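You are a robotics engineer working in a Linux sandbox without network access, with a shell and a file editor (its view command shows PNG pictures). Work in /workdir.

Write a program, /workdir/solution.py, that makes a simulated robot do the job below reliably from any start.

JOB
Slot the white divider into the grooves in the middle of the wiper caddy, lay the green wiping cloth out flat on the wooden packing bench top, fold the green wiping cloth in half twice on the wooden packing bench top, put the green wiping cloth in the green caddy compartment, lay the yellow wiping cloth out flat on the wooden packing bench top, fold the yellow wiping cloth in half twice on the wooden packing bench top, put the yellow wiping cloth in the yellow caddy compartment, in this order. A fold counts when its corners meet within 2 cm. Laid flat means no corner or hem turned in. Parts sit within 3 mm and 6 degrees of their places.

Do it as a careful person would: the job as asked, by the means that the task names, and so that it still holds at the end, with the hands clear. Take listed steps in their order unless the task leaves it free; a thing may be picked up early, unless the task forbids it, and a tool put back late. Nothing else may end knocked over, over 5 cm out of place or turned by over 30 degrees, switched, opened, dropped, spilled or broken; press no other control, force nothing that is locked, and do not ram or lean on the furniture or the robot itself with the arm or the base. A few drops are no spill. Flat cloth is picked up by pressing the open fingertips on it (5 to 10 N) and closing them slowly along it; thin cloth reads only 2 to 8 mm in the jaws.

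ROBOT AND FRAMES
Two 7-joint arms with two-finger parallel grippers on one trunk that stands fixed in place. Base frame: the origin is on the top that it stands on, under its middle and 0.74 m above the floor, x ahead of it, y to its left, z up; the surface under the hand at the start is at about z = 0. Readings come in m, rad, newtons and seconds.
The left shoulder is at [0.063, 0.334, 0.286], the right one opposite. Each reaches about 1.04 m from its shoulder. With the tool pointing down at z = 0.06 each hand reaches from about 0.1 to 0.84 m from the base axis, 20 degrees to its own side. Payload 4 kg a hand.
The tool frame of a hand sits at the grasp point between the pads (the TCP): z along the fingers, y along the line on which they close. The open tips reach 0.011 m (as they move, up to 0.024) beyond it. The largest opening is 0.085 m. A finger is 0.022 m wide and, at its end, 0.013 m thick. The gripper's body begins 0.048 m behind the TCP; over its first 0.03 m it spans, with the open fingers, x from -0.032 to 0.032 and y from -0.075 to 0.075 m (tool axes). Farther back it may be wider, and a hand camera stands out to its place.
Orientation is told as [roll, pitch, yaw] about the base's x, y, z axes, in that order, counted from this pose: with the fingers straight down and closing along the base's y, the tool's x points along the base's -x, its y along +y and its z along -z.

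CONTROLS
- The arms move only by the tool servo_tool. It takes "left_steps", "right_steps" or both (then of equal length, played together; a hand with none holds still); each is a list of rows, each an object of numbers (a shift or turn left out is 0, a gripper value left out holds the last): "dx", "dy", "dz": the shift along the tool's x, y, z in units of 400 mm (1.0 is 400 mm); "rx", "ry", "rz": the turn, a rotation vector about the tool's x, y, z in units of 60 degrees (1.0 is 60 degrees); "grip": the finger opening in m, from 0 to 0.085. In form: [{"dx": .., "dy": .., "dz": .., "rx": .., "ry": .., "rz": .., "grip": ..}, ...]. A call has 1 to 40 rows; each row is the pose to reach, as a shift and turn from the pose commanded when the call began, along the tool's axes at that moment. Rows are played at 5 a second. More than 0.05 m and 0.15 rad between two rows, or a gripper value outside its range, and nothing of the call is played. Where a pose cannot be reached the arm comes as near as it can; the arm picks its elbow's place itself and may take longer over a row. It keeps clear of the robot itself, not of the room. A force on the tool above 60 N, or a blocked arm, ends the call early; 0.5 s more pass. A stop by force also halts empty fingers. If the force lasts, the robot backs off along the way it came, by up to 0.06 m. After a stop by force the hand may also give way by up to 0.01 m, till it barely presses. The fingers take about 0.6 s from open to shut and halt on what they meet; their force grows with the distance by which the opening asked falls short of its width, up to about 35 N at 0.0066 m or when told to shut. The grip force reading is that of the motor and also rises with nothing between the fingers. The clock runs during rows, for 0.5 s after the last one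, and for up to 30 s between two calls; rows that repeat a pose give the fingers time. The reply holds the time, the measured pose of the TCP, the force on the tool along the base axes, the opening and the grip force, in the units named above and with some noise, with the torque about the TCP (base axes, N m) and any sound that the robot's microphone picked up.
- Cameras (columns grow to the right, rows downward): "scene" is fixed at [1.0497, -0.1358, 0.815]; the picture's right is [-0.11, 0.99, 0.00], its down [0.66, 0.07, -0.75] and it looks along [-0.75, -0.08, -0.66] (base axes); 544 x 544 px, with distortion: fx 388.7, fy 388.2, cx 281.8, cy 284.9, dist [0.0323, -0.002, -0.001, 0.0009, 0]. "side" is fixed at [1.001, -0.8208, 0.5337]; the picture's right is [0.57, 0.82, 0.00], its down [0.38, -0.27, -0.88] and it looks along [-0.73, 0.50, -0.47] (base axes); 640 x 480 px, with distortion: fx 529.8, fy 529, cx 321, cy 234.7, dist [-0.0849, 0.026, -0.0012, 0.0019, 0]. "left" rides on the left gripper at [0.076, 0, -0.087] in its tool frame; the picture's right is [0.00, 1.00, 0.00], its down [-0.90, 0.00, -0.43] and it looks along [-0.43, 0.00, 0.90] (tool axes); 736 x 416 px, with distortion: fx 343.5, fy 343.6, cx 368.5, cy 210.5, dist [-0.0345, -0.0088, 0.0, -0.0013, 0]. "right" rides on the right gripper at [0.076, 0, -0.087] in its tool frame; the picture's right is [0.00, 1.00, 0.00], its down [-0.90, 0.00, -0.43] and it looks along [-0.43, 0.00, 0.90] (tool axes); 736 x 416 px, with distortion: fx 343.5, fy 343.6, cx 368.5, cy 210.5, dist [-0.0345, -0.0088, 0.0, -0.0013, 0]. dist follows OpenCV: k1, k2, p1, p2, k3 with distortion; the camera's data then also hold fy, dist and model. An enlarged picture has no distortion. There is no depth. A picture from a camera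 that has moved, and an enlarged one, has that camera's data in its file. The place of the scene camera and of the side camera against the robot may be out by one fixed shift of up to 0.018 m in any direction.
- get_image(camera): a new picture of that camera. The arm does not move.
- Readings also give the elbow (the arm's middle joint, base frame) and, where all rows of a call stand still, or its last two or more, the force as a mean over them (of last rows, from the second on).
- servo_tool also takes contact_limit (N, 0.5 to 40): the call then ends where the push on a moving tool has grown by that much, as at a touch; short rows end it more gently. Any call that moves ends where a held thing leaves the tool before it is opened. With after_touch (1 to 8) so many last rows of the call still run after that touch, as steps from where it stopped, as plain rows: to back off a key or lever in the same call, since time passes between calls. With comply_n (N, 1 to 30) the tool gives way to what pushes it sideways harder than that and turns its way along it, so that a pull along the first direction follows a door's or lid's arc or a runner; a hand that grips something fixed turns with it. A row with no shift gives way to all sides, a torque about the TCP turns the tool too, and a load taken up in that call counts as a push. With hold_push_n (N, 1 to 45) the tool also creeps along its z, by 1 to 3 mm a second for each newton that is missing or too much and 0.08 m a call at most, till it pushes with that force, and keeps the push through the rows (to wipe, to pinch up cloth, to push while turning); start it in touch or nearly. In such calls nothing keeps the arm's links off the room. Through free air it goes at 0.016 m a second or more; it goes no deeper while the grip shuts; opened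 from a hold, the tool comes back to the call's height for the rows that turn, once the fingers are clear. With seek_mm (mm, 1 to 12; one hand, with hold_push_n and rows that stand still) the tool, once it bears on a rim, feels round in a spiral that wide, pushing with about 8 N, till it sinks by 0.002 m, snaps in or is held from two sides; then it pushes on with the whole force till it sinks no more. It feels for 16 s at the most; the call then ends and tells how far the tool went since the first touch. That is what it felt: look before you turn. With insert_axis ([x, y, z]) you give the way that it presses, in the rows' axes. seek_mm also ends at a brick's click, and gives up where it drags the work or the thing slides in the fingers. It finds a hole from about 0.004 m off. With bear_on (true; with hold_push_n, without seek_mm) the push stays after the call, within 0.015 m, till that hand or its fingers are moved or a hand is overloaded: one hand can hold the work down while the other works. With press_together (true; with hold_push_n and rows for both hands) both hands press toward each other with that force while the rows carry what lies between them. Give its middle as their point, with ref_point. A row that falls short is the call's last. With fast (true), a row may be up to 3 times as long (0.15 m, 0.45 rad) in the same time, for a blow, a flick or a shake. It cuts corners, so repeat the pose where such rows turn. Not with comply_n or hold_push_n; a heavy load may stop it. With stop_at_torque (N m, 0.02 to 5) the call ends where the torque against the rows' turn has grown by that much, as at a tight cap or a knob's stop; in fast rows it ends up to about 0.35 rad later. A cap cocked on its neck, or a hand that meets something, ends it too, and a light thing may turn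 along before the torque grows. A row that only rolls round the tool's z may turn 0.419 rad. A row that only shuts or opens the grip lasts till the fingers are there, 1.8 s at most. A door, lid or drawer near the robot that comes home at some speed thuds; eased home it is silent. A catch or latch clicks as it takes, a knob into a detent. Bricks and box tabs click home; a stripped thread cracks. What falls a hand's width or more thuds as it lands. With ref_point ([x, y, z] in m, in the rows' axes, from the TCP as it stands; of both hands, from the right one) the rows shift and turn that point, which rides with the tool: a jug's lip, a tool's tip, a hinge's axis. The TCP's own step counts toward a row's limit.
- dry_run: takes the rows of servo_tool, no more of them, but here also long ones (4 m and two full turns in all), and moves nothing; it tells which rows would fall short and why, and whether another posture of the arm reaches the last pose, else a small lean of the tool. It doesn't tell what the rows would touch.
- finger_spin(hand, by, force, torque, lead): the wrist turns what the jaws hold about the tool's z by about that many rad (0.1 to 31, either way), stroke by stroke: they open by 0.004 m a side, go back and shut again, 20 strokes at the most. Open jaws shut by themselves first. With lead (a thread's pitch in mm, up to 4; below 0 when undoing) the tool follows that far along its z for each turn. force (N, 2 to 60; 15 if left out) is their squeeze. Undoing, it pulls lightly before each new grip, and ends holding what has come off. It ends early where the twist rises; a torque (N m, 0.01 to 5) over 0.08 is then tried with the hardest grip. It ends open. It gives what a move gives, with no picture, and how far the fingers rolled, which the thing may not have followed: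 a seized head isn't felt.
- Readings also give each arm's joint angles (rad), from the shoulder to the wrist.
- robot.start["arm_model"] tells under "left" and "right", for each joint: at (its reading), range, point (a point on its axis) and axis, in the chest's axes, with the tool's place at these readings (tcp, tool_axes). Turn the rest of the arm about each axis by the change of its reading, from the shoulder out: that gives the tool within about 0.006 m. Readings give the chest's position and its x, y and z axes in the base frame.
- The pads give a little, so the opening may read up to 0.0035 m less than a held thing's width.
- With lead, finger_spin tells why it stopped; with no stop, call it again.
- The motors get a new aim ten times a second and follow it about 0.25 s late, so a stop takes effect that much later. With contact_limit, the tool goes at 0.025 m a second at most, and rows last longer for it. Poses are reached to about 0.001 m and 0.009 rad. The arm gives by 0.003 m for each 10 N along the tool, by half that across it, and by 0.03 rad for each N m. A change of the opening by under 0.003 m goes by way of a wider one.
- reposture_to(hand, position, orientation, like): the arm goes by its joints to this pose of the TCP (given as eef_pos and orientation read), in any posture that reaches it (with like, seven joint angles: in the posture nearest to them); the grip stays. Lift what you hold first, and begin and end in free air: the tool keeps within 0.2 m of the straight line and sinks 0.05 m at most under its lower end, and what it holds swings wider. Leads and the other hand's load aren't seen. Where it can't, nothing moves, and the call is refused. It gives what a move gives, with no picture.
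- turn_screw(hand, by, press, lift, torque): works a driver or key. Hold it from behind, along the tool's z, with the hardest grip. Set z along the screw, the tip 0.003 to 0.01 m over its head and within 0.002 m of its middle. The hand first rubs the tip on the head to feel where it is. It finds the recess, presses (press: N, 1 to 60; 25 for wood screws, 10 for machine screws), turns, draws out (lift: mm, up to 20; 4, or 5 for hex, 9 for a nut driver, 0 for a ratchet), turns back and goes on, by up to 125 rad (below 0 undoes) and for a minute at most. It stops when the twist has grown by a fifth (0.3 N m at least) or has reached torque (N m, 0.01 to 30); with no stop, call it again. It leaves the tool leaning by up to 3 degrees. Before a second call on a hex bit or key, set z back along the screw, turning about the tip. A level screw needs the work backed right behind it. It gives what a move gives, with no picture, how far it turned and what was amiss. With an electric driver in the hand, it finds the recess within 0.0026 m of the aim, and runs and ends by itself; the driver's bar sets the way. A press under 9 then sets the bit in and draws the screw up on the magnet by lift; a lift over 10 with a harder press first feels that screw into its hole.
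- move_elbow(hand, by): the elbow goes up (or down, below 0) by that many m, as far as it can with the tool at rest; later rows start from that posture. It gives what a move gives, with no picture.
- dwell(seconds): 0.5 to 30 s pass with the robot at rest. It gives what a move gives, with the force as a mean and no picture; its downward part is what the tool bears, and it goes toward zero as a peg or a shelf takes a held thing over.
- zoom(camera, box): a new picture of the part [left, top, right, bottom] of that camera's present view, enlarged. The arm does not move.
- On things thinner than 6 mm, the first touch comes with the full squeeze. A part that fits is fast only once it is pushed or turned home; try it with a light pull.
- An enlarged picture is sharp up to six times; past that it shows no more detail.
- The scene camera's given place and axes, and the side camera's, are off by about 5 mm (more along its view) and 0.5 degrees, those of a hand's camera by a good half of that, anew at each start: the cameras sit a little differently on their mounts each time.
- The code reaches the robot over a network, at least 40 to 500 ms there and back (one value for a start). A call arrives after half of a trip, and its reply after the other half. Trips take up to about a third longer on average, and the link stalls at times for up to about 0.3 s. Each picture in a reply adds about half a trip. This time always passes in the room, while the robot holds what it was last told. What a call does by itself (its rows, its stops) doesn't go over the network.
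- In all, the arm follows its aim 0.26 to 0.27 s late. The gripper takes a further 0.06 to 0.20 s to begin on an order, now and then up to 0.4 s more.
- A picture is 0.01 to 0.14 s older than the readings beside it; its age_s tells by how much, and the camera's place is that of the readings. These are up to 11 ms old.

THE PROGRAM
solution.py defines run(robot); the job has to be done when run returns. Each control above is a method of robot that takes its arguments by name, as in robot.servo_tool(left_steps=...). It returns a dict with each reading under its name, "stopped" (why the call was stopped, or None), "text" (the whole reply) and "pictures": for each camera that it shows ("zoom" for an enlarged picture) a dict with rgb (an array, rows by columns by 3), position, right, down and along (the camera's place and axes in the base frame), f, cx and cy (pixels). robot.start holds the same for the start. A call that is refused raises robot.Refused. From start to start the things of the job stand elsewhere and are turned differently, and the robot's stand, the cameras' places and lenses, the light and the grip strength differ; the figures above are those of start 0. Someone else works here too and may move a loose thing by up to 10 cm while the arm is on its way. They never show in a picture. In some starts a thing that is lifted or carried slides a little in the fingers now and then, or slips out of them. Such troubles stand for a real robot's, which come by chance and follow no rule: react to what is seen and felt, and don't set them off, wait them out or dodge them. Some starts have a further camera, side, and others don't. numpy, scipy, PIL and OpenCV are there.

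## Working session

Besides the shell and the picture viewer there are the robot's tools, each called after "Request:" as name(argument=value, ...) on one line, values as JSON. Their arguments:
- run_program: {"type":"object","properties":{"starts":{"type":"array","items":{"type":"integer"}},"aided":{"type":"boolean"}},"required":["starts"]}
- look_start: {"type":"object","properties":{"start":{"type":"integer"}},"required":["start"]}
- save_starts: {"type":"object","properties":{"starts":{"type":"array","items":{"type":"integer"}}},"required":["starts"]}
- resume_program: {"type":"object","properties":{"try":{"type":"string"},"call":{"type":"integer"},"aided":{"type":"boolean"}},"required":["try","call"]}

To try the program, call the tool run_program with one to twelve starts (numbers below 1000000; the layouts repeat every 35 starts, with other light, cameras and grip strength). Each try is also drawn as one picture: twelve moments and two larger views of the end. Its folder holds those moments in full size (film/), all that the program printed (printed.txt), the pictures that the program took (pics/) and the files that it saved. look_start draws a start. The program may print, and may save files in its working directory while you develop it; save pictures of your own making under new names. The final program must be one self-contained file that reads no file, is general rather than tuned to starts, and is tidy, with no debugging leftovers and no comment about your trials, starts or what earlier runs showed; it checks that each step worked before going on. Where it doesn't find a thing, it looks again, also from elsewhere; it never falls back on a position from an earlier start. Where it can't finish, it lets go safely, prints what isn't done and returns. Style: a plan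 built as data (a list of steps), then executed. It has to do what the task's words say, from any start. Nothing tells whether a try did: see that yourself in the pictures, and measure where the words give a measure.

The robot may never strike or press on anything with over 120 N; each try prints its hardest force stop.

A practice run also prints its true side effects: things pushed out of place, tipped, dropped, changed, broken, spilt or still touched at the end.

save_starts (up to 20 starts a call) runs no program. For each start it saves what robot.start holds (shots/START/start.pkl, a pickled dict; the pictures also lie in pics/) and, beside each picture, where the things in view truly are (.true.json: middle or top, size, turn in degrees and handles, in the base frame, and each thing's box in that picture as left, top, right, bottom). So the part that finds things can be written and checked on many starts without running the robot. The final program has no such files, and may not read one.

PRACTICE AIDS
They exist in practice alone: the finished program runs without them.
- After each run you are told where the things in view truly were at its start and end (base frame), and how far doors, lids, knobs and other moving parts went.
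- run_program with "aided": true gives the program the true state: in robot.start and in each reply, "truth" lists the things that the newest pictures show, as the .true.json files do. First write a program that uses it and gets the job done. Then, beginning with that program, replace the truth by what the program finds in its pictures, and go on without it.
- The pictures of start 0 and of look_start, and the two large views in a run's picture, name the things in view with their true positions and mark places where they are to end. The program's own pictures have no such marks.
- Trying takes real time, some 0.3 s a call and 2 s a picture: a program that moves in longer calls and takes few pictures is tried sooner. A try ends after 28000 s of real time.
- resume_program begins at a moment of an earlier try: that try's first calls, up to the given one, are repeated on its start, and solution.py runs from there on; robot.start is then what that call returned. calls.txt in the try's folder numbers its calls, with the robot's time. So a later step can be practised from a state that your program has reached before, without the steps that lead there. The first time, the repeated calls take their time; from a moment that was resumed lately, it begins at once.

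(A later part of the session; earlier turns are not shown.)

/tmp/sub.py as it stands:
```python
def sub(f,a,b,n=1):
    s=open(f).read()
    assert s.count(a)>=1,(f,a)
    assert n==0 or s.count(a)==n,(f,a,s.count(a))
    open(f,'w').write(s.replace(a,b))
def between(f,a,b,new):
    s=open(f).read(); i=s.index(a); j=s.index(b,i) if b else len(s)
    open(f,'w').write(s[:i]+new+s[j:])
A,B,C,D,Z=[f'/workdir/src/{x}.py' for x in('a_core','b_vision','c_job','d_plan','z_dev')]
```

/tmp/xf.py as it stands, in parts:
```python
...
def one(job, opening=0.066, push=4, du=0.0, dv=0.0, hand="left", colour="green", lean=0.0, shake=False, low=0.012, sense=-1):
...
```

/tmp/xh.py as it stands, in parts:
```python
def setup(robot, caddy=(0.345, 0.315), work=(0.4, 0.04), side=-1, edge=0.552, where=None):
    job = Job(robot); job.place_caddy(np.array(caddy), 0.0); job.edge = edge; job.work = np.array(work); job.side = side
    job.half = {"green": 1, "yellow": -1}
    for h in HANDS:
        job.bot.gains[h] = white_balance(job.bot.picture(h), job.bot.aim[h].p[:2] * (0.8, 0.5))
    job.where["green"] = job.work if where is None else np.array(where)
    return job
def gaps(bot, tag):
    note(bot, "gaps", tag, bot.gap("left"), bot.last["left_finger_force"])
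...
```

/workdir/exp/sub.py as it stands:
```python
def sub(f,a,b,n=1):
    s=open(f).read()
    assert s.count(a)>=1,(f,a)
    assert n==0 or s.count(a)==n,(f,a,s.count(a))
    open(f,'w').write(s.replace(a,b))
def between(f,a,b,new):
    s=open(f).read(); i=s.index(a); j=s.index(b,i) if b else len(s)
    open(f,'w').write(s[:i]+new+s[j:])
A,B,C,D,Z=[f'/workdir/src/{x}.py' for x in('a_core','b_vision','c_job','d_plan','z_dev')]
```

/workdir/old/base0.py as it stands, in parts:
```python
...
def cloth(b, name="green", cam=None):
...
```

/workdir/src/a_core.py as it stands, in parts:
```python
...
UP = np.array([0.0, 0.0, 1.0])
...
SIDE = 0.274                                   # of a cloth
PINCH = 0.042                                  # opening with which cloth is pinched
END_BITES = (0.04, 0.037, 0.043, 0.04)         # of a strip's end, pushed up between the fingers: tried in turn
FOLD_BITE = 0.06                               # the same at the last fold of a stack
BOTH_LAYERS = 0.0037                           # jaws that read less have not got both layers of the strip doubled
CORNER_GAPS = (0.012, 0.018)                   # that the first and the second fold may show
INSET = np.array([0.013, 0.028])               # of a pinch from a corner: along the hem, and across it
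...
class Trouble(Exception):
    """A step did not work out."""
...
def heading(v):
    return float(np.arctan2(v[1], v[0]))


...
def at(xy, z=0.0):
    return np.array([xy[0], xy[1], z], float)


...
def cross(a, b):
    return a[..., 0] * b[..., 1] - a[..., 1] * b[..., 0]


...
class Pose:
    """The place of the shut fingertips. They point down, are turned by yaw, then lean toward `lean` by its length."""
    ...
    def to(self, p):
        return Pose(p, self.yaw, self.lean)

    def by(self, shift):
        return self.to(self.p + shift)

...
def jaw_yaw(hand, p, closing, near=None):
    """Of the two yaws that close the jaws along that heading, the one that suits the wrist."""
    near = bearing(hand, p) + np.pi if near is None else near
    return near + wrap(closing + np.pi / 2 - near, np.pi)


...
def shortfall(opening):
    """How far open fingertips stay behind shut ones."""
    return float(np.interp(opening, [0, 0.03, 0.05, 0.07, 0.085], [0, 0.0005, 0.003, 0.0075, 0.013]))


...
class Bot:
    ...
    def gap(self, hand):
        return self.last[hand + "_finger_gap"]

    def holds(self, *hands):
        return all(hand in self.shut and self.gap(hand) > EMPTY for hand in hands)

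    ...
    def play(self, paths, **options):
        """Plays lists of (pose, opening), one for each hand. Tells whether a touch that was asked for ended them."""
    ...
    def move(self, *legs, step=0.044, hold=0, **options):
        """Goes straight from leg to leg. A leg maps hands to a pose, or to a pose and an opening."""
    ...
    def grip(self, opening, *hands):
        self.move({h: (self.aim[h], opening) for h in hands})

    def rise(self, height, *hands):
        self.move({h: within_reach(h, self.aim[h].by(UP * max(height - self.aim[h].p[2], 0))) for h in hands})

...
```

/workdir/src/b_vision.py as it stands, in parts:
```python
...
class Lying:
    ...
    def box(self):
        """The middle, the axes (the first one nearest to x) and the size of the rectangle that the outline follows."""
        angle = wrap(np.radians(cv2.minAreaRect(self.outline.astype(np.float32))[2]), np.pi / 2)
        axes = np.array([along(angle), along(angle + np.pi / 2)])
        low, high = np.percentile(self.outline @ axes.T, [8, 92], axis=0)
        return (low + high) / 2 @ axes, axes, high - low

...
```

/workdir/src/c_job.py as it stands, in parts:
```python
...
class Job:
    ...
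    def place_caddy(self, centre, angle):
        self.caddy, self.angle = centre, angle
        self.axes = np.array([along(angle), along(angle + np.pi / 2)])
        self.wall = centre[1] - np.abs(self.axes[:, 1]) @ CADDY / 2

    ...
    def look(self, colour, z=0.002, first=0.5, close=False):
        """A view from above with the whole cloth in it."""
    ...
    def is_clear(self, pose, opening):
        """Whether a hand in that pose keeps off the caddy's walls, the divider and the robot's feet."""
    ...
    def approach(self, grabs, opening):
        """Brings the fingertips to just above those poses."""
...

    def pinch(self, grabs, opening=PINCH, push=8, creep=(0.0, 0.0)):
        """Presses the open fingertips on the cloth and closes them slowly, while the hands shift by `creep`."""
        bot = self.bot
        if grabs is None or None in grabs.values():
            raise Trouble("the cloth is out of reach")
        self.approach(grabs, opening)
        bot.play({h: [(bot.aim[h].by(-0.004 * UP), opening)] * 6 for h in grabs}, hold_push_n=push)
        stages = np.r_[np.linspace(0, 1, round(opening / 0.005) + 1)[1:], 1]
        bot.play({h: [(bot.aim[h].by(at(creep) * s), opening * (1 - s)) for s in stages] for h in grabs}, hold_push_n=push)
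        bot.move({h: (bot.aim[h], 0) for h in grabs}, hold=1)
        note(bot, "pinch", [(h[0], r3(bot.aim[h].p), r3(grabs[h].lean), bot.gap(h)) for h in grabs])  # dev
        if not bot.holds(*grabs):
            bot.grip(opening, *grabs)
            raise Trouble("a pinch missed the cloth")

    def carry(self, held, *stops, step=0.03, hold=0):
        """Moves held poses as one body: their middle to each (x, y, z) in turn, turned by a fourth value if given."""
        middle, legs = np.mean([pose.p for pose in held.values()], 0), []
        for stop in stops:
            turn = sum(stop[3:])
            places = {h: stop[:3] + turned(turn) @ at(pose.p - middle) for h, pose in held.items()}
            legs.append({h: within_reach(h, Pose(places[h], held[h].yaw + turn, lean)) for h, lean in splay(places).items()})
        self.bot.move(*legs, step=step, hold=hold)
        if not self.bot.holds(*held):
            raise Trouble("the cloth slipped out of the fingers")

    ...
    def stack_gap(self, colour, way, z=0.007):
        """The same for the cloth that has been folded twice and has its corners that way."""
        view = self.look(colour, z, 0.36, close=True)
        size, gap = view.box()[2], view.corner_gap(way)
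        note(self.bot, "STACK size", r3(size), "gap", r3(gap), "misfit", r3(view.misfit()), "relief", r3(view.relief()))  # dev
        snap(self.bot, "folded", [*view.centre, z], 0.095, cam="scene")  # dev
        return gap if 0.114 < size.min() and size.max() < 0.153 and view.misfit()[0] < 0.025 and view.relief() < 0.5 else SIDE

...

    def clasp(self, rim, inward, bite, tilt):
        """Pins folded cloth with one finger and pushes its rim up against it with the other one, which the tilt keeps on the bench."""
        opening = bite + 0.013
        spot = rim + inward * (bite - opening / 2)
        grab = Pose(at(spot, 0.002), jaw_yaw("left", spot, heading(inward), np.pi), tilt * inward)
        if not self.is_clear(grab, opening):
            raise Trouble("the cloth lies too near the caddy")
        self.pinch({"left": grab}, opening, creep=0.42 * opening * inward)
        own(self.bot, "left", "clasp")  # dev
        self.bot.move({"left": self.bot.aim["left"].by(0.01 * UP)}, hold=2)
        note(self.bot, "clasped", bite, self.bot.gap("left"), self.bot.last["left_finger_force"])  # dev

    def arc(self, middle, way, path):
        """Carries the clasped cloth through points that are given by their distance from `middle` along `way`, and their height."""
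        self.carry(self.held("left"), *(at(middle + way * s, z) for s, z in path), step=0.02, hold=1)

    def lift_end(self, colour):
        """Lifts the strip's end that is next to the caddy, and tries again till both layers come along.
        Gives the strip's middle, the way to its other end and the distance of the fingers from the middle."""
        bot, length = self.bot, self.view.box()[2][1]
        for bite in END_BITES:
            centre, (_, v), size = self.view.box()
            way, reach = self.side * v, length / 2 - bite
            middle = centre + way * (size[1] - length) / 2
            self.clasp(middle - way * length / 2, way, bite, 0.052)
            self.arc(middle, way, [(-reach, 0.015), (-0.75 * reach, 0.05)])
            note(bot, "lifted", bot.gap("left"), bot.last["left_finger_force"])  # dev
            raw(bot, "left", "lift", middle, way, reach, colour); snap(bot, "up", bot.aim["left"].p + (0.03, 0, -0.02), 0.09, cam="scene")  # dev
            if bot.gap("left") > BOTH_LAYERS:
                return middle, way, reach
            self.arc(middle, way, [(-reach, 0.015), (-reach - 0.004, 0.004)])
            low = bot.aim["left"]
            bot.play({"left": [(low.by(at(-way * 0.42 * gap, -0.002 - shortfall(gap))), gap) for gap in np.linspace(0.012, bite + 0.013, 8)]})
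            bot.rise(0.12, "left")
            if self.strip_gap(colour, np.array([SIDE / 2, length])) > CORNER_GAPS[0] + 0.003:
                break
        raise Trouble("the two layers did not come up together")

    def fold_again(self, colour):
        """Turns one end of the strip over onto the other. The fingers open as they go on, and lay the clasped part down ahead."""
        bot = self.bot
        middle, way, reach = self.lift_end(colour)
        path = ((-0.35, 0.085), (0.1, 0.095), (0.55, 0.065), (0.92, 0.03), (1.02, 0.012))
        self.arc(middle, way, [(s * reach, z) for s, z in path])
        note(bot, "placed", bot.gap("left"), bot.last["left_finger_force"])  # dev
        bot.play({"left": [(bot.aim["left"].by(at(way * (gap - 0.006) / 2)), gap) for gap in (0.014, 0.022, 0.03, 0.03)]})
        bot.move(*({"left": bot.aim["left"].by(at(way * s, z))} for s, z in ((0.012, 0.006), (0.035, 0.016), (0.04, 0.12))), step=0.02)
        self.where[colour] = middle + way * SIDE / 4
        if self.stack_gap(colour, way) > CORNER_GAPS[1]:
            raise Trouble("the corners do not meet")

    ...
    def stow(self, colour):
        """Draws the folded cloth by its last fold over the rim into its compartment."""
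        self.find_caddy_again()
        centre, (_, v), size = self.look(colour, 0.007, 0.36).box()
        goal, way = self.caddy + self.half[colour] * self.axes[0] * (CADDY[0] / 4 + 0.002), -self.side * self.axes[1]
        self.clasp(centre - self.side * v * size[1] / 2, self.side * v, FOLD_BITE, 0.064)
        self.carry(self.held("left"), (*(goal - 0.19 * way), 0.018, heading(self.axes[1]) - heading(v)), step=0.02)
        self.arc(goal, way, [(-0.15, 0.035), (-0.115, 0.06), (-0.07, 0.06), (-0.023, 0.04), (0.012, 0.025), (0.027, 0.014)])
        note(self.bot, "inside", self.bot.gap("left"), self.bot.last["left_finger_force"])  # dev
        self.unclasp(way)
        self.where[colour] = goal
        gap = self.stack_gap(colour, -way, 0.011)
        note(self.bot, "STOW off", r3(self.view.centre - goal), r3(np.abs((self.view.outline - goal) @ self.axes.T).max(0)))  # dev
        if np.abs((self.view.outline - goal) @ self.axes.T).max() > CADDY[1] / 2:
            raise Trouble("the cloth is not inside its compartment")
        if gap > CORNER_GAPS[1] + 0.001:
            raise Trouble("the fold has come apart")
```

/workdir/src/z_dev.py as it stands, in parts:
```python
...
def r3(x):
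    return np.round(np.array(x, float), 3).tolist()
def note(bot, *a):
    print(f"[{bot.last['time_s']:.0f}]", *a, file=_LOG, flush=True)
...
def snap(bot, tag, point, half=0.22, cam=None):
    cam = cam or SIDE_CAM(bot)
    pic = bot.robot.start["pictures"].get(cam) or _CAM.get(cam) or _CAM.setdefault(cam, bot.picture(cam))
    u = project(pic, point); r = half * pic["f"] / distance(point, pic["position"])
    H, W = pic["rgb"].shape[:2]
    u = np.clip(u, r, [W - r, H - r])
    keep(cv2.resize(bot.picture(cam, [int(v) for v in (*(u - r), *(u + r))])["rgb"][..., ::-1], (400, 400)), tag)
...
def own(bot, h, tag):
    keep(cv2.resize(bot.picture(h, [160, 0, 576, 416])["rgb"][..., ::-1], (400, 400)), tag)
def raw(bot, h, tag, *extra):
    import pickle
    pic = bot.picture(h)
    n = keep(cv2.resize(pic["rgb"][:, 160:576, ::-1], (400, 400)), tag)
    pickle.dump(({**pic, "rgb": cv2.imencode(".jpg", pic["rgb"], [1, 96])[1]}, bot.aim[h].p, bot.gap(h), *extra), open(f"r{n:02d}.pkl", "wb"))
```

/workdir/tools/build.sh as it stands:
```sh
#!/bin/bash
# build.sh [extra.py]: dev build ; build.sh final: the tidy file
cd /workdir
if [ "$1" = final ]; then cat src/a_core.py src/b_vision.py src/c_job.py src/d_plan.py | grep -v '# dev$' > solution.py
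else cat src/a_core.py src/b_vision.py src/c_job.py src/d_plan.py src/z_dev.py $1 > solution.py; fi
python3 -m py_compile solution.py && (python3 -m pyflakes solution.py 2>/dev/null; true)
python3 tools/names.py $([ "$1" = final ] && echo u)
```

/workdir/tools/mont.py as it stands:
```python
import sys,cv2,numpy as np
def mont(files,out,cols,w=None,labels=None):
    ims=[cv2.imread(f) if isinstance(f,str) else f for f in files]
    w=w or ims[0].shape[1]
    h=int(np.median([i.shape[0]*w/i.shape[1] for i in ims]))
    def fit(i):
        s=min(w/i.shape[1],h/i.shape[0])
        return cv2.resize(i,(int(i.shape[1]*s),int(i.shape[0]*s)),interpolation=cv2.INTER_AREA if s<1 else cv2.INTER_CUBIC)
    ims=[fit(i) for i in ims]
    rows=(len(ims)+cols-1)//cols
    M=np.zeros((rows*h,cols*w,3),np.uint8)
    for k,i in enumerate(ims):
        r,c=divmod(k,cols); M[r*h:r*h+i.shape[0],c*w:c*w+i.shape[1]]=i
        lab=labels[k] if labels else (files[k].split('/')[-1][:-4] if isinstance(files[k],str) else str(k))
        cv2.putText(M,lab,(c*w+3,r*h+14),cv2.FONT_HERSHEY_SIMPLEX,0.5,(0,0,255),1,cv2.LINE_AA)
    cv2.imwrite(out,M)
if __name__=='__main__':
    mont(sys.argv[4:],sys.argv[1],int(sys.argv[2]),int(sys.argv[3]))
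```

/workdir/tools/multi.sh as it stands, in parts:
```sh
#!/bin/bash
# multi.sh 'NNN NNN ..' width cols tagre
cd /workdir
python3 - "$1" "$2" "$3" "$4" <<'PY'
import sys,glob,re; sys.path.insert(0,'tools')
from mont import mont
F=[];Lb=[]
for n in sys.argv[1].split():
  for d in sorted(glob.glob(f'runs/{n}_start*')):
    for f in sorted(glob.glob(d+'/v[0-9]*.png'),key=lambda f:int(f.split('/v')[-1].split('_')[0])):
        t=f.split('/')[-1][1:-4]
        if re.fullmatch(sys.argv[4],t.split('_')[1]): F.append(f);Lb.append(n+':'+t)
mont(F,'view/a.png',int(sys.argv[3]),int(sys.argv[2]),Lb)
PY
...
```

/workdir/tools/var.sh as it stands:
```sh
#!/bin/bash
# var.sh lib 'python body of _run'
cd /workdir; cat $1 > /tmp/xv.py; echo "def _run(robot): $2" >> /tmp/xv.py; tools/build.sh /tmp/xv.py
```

View /workdir/view/a.png

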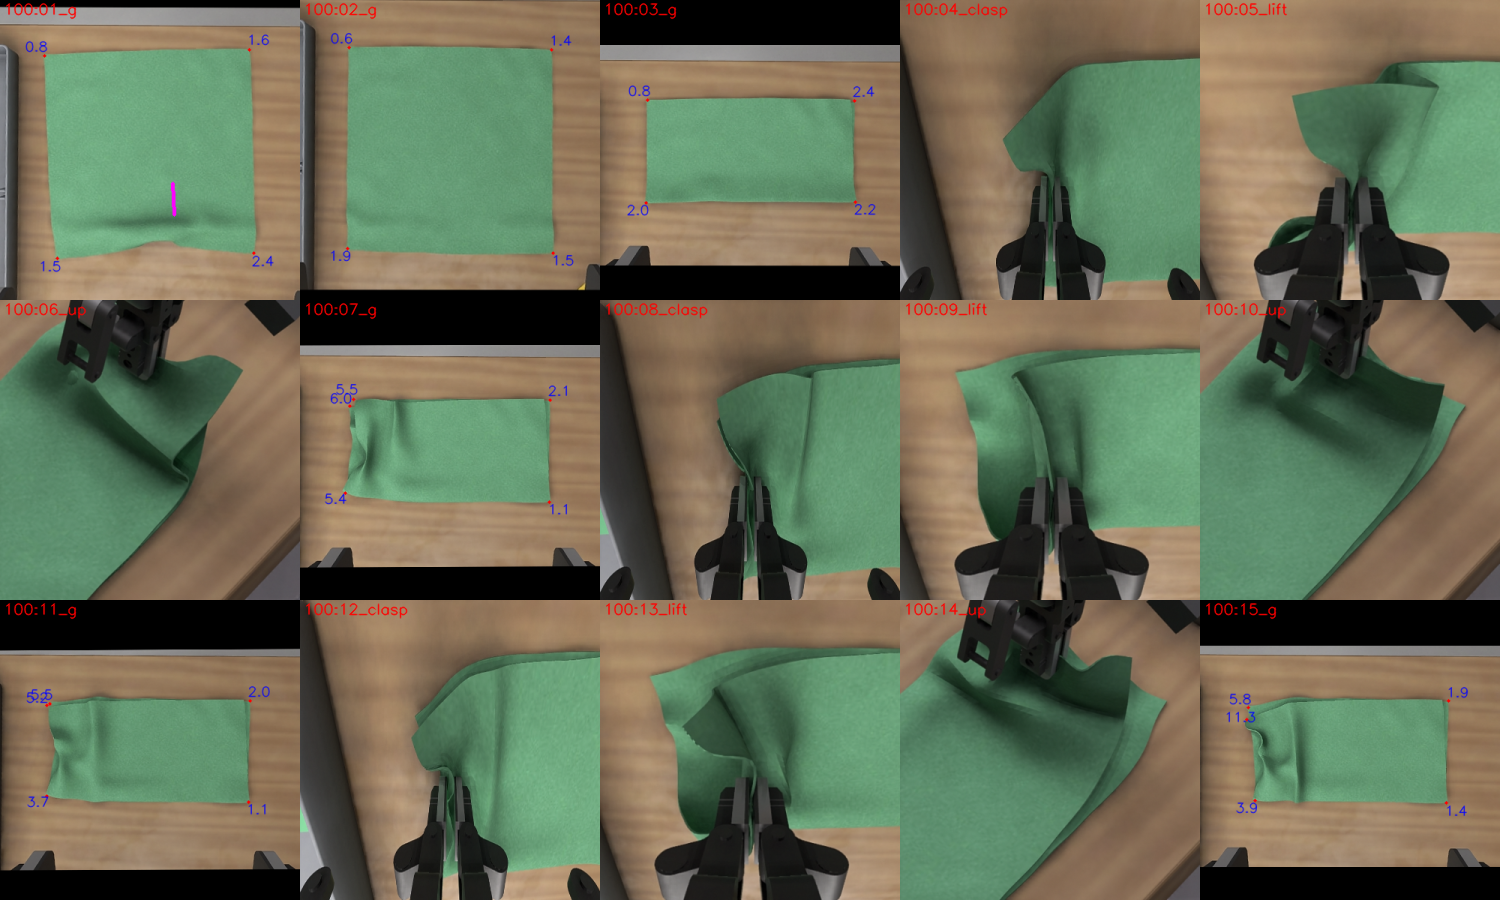

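```bash
cd /workdir
cat >> /tmp/xh.py <<'EOF'
def start(robot):
    job = setup(robot, where=(0.45, 0.04)); job.look("green", 0.0034, 0.36); return job
def make_room(job):
    bot = job.bot
    p = Pose((0.375, 0.36, 0.1), np.pi)
    bot.move({"left": (p, 0)}, {"left": p.to((0.345, 0.37, 0.02))}, {"left": p.to((0.345, 0.43, 0.02))}, {"left": p.to((0.345, 0.41, 0.12))}, step=0.035)
    bot.shut.clear(); job.place_caddy(job.caddy + (0, 0.04), 0.0)
def clasp2(job, rim, inward, bite=0.04, t0=0.0019, t1=0.0028, push=8, creep=0.45, target=0.0, watch=False, clear=0.01):
    bot = job.bot; opening = bite + clear
    def tilt(gap): return np.interp(gap, [0.01, 0.7 * bite, bite], [t1, 0.0022, t0]) / (np.clip(gap, 0.01, bite) + 0.008)
    def moment(): return float(cross(inward, np.array(bot.last["left_moment"][:2])))
    spot = rim + inward * (bite - opening / 2)
    g = Pose(at(spot, 0.002), jaw_yaw("left", spot, heading(inward), np.pi), 0.0021 / (opening + 0.008) * inward)
    job.approach({"left": g}, opening)
    bot.play({"left": [(bot.aim["left"].by(-0.004 * UP), opening)] * 7}, hold_push_n=push)
    m = moment(); fix = -(m - target) / 12.5
    note(bot, "gaps m", r3(m), "lean", round(bot.aim["left"].lean @ inward, 4), "cmd", round(g.lean @ inward, 4))
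    p = bot.aim["left"]; base = p.lean - g.lean + fix * inward
    stages = (*np.linspace(opening, 0, round(opening / 0.004) + 1)[1:], 0)
    rows = [(Pose(p.p + at(inward * (opening - max(gap, 0.004)) * creep), p.yaw, base + tilt(gap) * inward), gap) for gap in stages]
    if watch:
        z = p.p[2]; prev = p
        for a, b in ((0, 4), (4, 6), (6, 8), (8, 10), (10, 99)):
            now = bot.aim["left"]; part = [(Pose(now.p + r.p - prev.p, now.yaw, now.lean + r.lean - prev.lean), gap) for r, gap in rows[a:b]]
            bot.play({"left": part + part[-1:] * 2}, hold_push_n=push); prev = rows[a:b][-1][0]
            note(bot, "gaps w", bot.gap("left"), bot.last["left_finger_force"], "lean", r3(bot.aim["left"].lean @ inward), "share", r3(moment() / bot.last["left_ft_force"][2] / (bot.gap("left") / 2 + 0.004)))
            own(bot, "left", "w")
    else:
        bot.play({"left": rows}, hold_push_n=push)
    bot.move({"left": (bot.aim["left"], 0)}, hold=1)
    gaps(bot, "clasp")
def tries(job, trials):
    bot = job.bot
    centre, (u, v), size = job.view.box()
    for k in trials:
        k = dict(k); note(bot, "gaps TRIAL", k)
        sense = k.pop("sense", 1)
        way = sense * job.side * v if sense else -u; bite = k.get("bite", 0.04); opening = bite + 0.013
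        rim = centre - way * size[abs(sense)] / 2 + k.pop("du", 0) * u + k.pop("dv", 0) * v
        clasp2(job, rim, way, **k)
        own(bot, "left", "clasp")
        p = bot.aim["left"]; p = Pose(p.p, p.yaw)
        bot.move({"left": p.by(0.015 * UP)}, {"left": p.by(at(0.008 * way, 0.03))}, step=0.02, hold=2)
        g0 = bot.gap("left"); gaps(bot, "off"); own(bot, "left", "lift")
        snap(bot, "up", p.p + (0.03, 0, 0.01), 0.08, cam="scene")
        bot.move({"left": p.by(0.01 * UP)}, step=0.02)
        bot.play({"left": [(Pose(at(p.p[:2] - way * (gap - g0) * 0.42, 0.002 - shortfall(gap)), p.yaw, way * 0.02), gap if gap > g0 else 0) for gap in (g0, *np.linspace(0.012, opening, 6))]})
        bot.rise(0.07, "left")
EOF
tools/var.sh /tmp/xh.py 'job = start(robot); make_room(job); tries(job, [{"watch": True}, {"sense": -1, "bite": 0.055}])'
```

```text
undefined set() set()
```

Request:
resume_program(try="048_start8", call=56)

```text
start 8: the program ran to its end; ended at 185 s after 37 calls; force stops 0; side effects: none; picture: runs/101_start8/film.png
truly, at the start (base frame, m): white divider middle [0.415, 0.525, 0.018], turned 48.0 degrees; green wiping cloth middle [0.404, -0.317, 0.016]; wooden packing bench top top [0.17, 0.175, 0.0], turned -90.0 degrees; green caddy compartment top [0.44, 0.315, 0.004], turned 90.0 degrees; yellow wiping cloth middle [0.132, -0.185, 0.021]; yellow caddy compartment top [0.25, 0.315, 0.004], turned 90.0 degrees; wiper caddy middle [0.345, 0.315, 0.02], turned 90.0 degrees
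truly, at the end (base frame, m): white divider middle [0.415, 0.525, 0.018], turned 48.0 degrees; green wiping cloth middle [0.453, 0.048, 0.004]; wooden packing bench top top [0.17, 0.175, 0.0], turned -90.0 degrees; green caddy compartment top [0.44, 0.358, 0.004], turned 90.0 degrees; yellow wiping cloth middle [0.132, -0.185, 0.021]; yellow caddy compartment top [0.25, 0.358, 0.004], turned 90.0 degrees; loose chain link middle [0.403, 0.0, -0.193], turned 94.0 degrees; white crossbar middle [0.402, 0.185, -0.199], turned 93.0 degrees; white crossbar middle [0.402, 0.237, -0.199], turned 86.0 degrees
```

```bash
cd /workdir; cat runs/101_start8/log.txt | cut -c1-170; tools/multi.sh '101' 300 5 '.*' >/dev/null
```

```text
[134] look 1 g area 0.504 at [0.45, 0.043] flaws [0.8, 1.8, 2.1, 2.3] hems [2.2] box [0.138, 0.274] misfit [0.004, 0.006] relief 0.08
[139] gaps TRIAL {'watch': True}
[145] gaps m 0.14 lean 0.033 cmd 0.0362
[147] gaps w 0.0331 0.8 lean 0.038 share 0.232
[148] gaps w 0.0235 1.4 lean 0.056 share 0.441
[150] gaps w 0.0162 2.1 lean 0.087 share 2.039
[151] gaps w 0.0082 2.0 lean 0.136 share 2.63
[158] gaps w 0.0037 11.9 lean 0.142 share 1.079
[159] gaps clasp 0.0037 11.9
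[161] gaps off 0.0037 11.1
[165] gaps TRIAL {'sense': -1, 'bite': 0.055}
[169] gaps m -0.01 lean 0.026 cmd 0.0288
[179] gaps clasp 0.0059 7.8
[181] gaps off 0.0045 32.4
```

View /workdir/view/a.png

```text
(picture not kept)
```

```bash
cd /workdir; ls runs | tail -3; grep -n "def clasp2" -A28 /tmp/xh.py | head -5
```

```text
099_start8
100_start8
101_start8
43:def clasp2(job, rim, inward, bite=0.04, t0=0.0019, t1=0.0028, push=8, creep=0.45, target=0.0, watch=False, clear=0.01):
44-    bot = job.bot; opening = bite + clear
45-    def tilt(gap): return np.interp(gap, [0.01, 0.7 * bite, bite], [t1, 0.0022, t0]) / (np.clip(gap, 0.01, bite) + 0.008)
46-    def moment(): return float(cross(inward, np.array(bot.last["left_moment"][:2])))
47-    spot = rim + inward * (bite - opening / 2)
```

```bash
cd /workdir; cat > /tmp/e.py <<'EOF'
exec(open('/tmp/sub.py').read())
between(A,'END_BITES =','CORNER_GAPS','''LAYER = 0.00105                                # thickness of the cloth under a fingertip
END_BITE, FOLD_BITE = 0.04, 0.06               # cloth pushed up between the fingers: at a strip's end, at a stack's last fold
PUSH = 8                                       # of the fingertips on cloth, in N
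YIELD = 0.08                                   # of a hand that presses, in rad for each N m
''')
between(C,'    def pinch(self','    def carry(','''    def press(self, grabs, opening):
        """Sets the open fingertips down on the cloth."""
        if grabs is None or None in grabs.values():
            raise Trouble("the cloth is out of reach")
        self.approach(grabs, opening)
        self.bot.play({h: [(self.bot.aim[h].by(-0.004 * UP), opening)] * 6 for h in grabs}, hold_push_n=PUSH)

    def gather(self, paths):
        """Closes the pressed fingertips along those paths and checks that they have caught cloth."""
        bot = self.bot
        bot.play({h: path + path[-1:] for h, path in paths.items()}, hold_push_n=PUSH)
        bot.move({h: (bot.aim[h], 0) for h in paths}, hold=1)
        note(bot, "pinch", [(h[0], r3(bot.aim[h].p), r3(bot.aim[h].lean), bot.gap(h)) for h in paths])  # dev
        if not bot.holds(*paths):
            bot.grip(PINCH, *paths)
            raise Trouble("a pinch missed the cloth")

    def pinch(self, grabs):
        self.press(grabs, PINCH)
        self.gather({h: [(self.bot.aim[h], gap) for gap in np.linspace(PINCH, 0, 9)[1:]] for h in grabs})

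''')
between(C,'    def clasp(','    def arc(','''    def clasp(self, rim, inward, bite, layers):
        """Pins folded cloth with one finger and pushes its rim up against it with the other one.
        The hand tilts as the fingers close, so that one bears on the cloth and one on the bench."""
        def lean(gap):
            step = layers * LAYER * np.interp(gap / bite, (0.25, 0.7, 1), (1.33, 1.05, 0.9))
            return inward * min(step / (min(gap, bite) + 0.008), 0.15)

        bot, opening = self.bot, bite + 0.01
        spot = rim + inward * (bite - opening / 2)
        grab = Pose(at(spot, 0.002), jaw_yaw("left", spot, heading(inward), np.pi), inward * layers * LAYER / (opening + 0.008))
        self.press({"left": grab if self.is_clear(grab, opening) else None}, opening)
        start = bot.aim["left"]
        trim = start.lean - grab.lean - inward * YIELD * cross(inward, np.array(bot.last["left_moment"]))
        note(bot, "m", r3(cross(inward, np.array(bot.last["left_moment"]))))  # dev
        self.gather({"left": [(Pose(start.p + at(inward * 0.45 * (opening - max(gap, 0.004))), start.yaw, trim + lean(gap)), gap)
                              for gap in np.linspace(opening, 0, round(opening / 0.004) + 1)[1:]]})
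        own(bot, "left", "clasp")  # dev
        bot.move({"left": Pose(bot.aim["left"].p + 0.012 * UP, start.yaw)}, hold=1)
        note(bot, "clasped", bot.gap("left"), bot.last["left_finger_force"])  # dev

''')
between(C,'    def lift_end(','        path = ((-0.35','''    def fold_again(self, colour):
        """Turns the strip's end that is next to the caddy over onto the other end.
        The fingers open as they go on, and lay the clasped part down ahead."""
        bot = self.bot
        middle, (_, v), size = self.view.box()
        way, reach = self.side * v, size[1] / 2 - END_BITE
        self.clasp(middle - way * size[1] / 2, way, END_BITE, 2)
        self.arc(middle, way, [(-reach, 0.015), (-0.75 * reach, 0.05)])
        note(bot, "lifted", bot.gap("left"), bot.last["left_finger_force"])  # dev
        raw(bot, "left", "lift", middle, way, reach, colour)  # dev
''')
sub(C,'FOLD_BITE, 0.064)','FOLD_BITE, 4)')
sub(C,'''        note(bot, "placed", bot.gap("left"), bot.last["left_finger_force"])  # dev
''','''        note(bot, "placed", bot.gap("left"), bot.last["left_finger_force"])  # dev
        raw(bot, "left", "placed", middle, way, reach, colour)  # dev
''')
EOF
python3 /tmp/e.py; cat >> /tmp/xh.py <<'EOF'
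def go2(robot, half=1):
    job = start(robot); make_room(job)
    with suppress(Trouble): job.fold_again("green")
    job.half["green"] = half; job.stow("green")
EOF
tools/var.sh /tmp/xh.py 'go2(robot, -1)'
```

```text
undefined set() set()
```

Request:
resume_program(try="048_start8", call=56)

```text
start 8: the program ran to its end; ended at 210 s after 41 calls; force stops 0; side effects: none; picture: runs/102_start8/film.png
truly, at the start (base frame, m): white divider middle [0.415, 0.525, 0.018], turned 48.0 degrees; green wiping cloth middle [0.404, -0.317, 0.016]; wooden packing bench top top [0.17, 0.175, 0.0], turned -90.0 degrees; green caddy compartment top [0.44, 0.315, 0.004], turned 90.0 degrees; yellow wiping cloth middle [0.132, -0.185, 0.021]; yellow caddy compartment top [0.25, 0.315, 0.004], turned 90.0 degrees; wiper caddy middle [0.345, 0.315, 0.02], turned 90.0 degrees
truly, at the end (base frame, m): white divider middle [0.415, 0.525, 0.018], turned 48.0 degrees; green wiping cloth middle [0.253, 0.355, 0.01]; wooden packing bench top top [0.17, 0.175, 0.0], turned -90.0 degrees; green caddy compartment top [0.44, 0.357, 0.004], turned 91.0 degrees; yellow wiping cloth middle [0.132, -0.185, 0.021]; yellow caddy compartment top [0.25, 0.355, 0.004], turned 91.0 degrees; wiper caddy middle [0.345, 0.356, 0.02], turned 91.0 degrees
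EXC Trouble('the fold has come apart')
```

```bash
cd /workdir; cat runs/102_start8/log.txt | cut -c1-170; tools/multi.sh '102' 300 5 '.*' >/dev/null
```

```text
[134] look 1 g area 0.504 at [0.45, 0.043] flaws [0.8, 1.8, 2.1, 2.3] hems [2.2] box [0.138, 0.274] misfit [0.004, 0.006] relief 0.08
[144] m 0.18
[154] pinch [('l', [0.451, 0.143, 0.002], [0.002, -0.136], 0.0045)]
[156] clasped 0.003 32.3
[157] lifted 0.003 32.3
[161] placed 0.003 33.5
[169] look 5 g area 0.248 at [0.453, -0.04] flaws [3.2, 3.2, 4.3, 4.5] hems [11.0] box [0.136, 0.144] misfit [0.018, 0.018] relief 0.45
[169] STACK size [0.136, 0.144] gap 0.026 misfit [0.018, 0.018] relief 0.449
[179] settle left [0.0, 0.1, 0.6, 2.0, -0.3, 1.2, 2.2] [-0.5, 0.1, 0.0, 2.0, 0.0, 1.0, 2.1] [-0.5, 0.1, -0.1, 2.0, -0.2, 1.1, 2.2]
[179] caddy [0.344, 0.356] 0.008
[184] look 8 g area 0.249 at [0.454, -0.04] flaws [3.1, 3.2, 4.3, 4.7] hems [11.1] box [0.136, 0.144] misfit [0.018, 0.018] relief 0.45
[190] m 0.209
[196] pinch [('l', [0.451, -0.025, 0.002], [0.005, -0.129], 0.0115)]
[197] clasped 0.0059 17.3
[205] inside 0.0059 18.0
[210] look 11 g area 0.263 at [0.249, 0.352] flaws [2.5, 3.1, 3.5, 4.9] hems [8.2] box [0.141, 0.143] misfit [0.005, 0.007] relief 0.49
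[210] STACK size [0.141, 0.143] gap 0.02 misfit [0.005, 0.007] relief 0.493
[210] STOW off [0.0, -0.004] [0.081, 0.086]
Traceback (most recent call last):
  File "solution.py", line 1266, in run
    _run(robot)
    ~~~~^^^^^^^
  File "solution.py", line 1373, in _run
    def _run(robot): go2(robot, -1)
                     ~~~^^^^^^^^^^^
  File "solution.py", line 1372, in go2
    job.half["green"] = half; job.stow("green")
                              ~~~~~~~~^^^^^^^^^
  File "solution.py", line 1188, in stow
    raise Trouble("the fold has come apart")
<run_path>.Trouble: the fold has come apart
```

View /workdir/view/a.png

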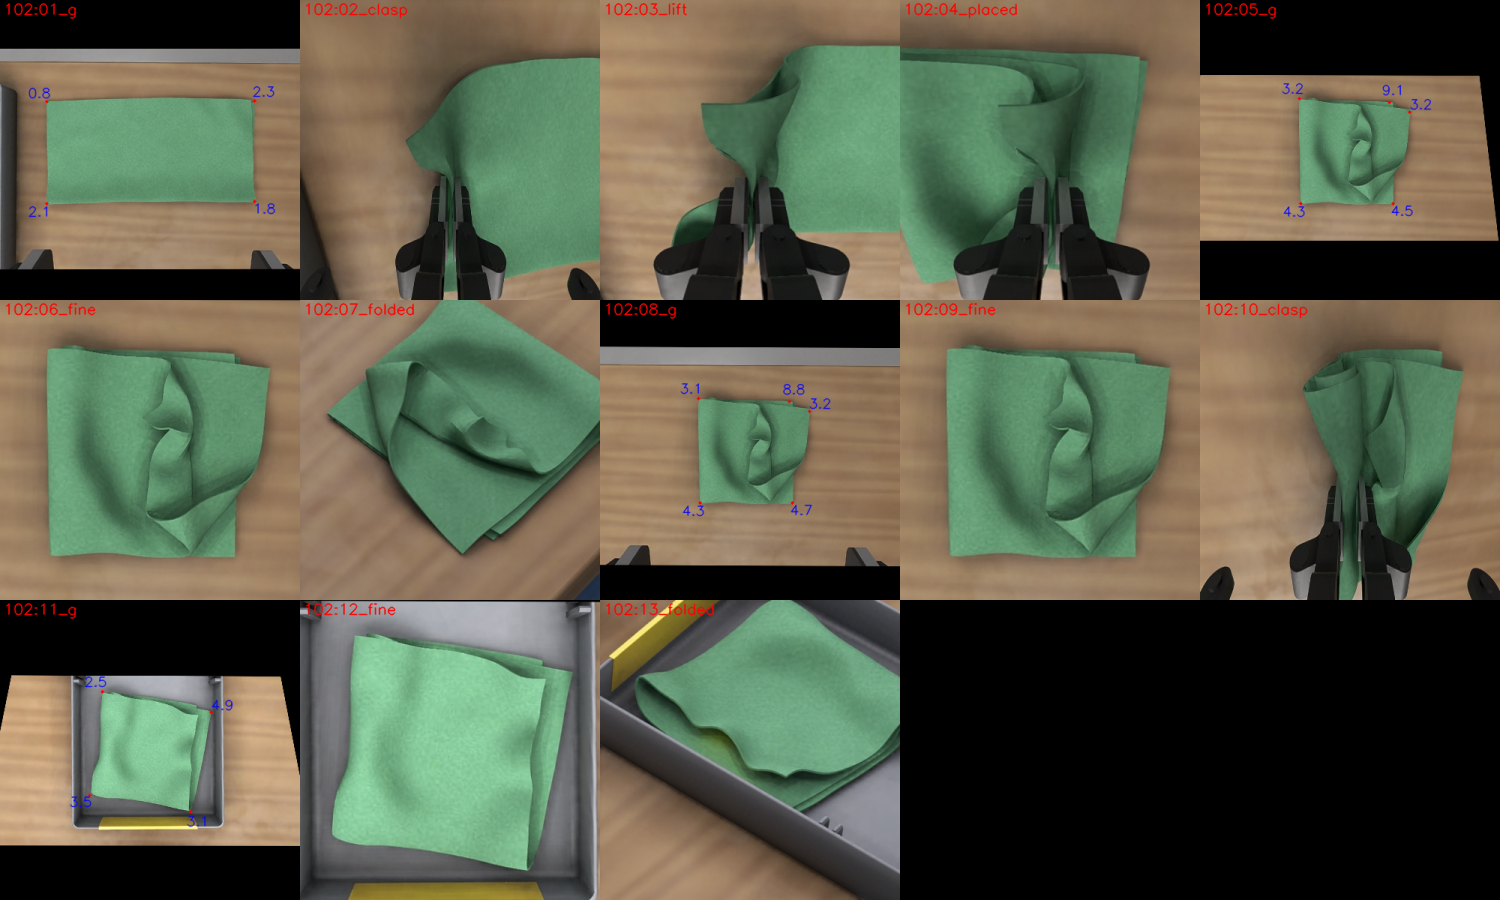

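```bash
cd /workdir; tools/multi.sh '085 087 090 094 096' 260 6 'clasp|apex|placed|open|fine' >/dev/null; ls runs/085_start8 runs/087_start8 runs/090_start8 | tr '\n' ' '
```

```text
runs/085_start8: calls.txt film film.png log.txt pics printed.txt solution.py v01_g.png v02_clasp.png v03_apex.png v04_placed.png v05_open.png v06_g.png v07_fine.png v08_folded.png w01.pkl w06.pkl  runs/087_start8: calls.txt film film.png log.txt pics printed.txt solution.py v01_g.png v02_placed.png v03_g.png v04_fine.png v05_folded.png v06_clasp.png v07_hang.png v08_in.png v09_g.png v10_fine.png v11_folded.png w01.pkl w03.pkl w09.pkl  runs/090_start8: calls.txt film film.png log.txt pics printed.txt solution.py v01_g.png v02_placed.png v03_g.png v04_fine.png v05_folded.png v06_c.png v07_up.png v08_up.png v09_c.png v10_g.png v11_fine.png v12_folded.png w01.pkl w03.pkl w10.pkl 
```

View /workdir/view/a.png

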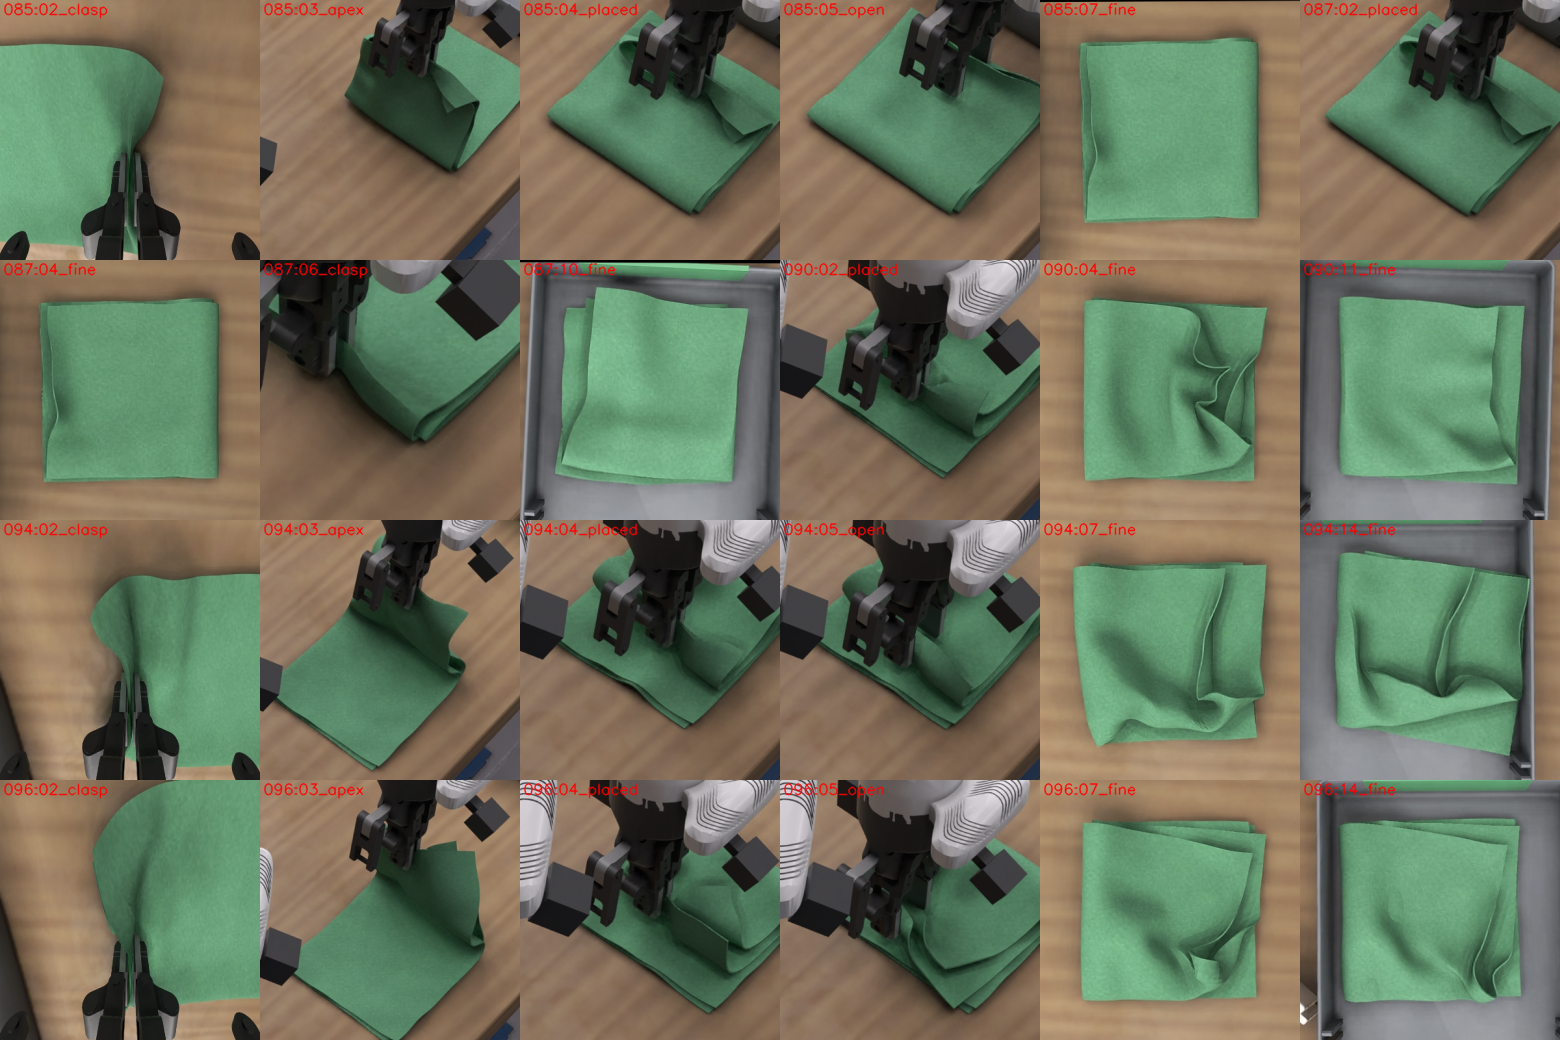

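```bash
cd /workdir
cat >> /tmp/xh.py <<'EOF'
def diag(job, sense=1, **k):
    bot = job.bot
    centre, (u, v), size = job.view.box()
    way = sense * job.side * v; opening = k.get("bite", 0.04) + 0.012
    clasp2(job, centre - way * size[1] / 2, way, **k)
    p = bot.aim["left"]
    for dz in (0.001, 0.001, 0.001, 0.002, 0.004, 0.01):
        bot.move({"left": (bot.aim["left"].by(dz * UP), 0)}, hold=3); note(bot, "gaps", round(bot.aim["left"].p[2], 4), bot.gap("left"), bot.last["left_finger_force"], bot.last["left_ft_force"][2])
    own(bot, "left", "lift"); g0 = bot.gap("left")
    bot.move({"left": p.by(0.01 * UP)}, step=0.02)
    bot.play({"left": [(Pose(at(p.p[:2] - way * (gap - g0) * 0.42, 0.002 - shortfall(gap)), p.yaw, way * 0.02), gap if gap > g0 else 0) for gap in (g0, *np.linspace(0.012, opening, 6))]})
    bot.rise(0.09, "left")
def deep(job, sense=1, bite=0.068, shots=True, **k):
    bot = job.bot
    middle, (u, v), size = job.view.box()
    way = sense * job.side * v; reach = size[1] / 2 - bite
    clasp2(job, middle - way * size[1] / 2, way, bite, **k); own(bot, "left", "clasp")
    bot.move({"left": Pose(bot.aim["left"].p + 0.012 * UP, bot.aim["left"].yaw)}, hold=1); gaps(bot, "off")
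    job.arc(middle, way, [(s * reach, z * reach) for s, z in ((-0.95, 0.2), (-0.75, 0.52), (-0.35, 0.86), (0.1, 0.95))]); gaps(bot, "apex")
    snap(bot, "apex", [*middle, 0.04], 0.12, cam="scene")
    job.arc(middle, way, [(0.55 * reach, 0.68 * reach), (0.92 * reach, 0.03), (1.02 * reach, 0.012)]); gaps(bot, "placed"); own(bot, "left", "placed")
    bot.play({"left": [(bot.aim["left"].by(at(way * (gap - 0.006) / 2)), gap) for gap in (0.014, 0.022, 0.03, 0.04, 0.04)]}); own(bot, "left", "open")
    bot.move(*({"left": bot.aim["left"].by(at(way * s, z))} for s, z in ((0.02, 0.003), (bite, 0.01), (bite + 0.01, 0.12))), step=0.02)
    job.where["green"] = middle + way * SIDE / 4
    job.stack_gap("green", way)
EOF
tools/var.sh /tmp/xh.py 'job = start(robot); make_room(job); diag(job); deep(job, -1)'
```

```text
undefined set() set()
```

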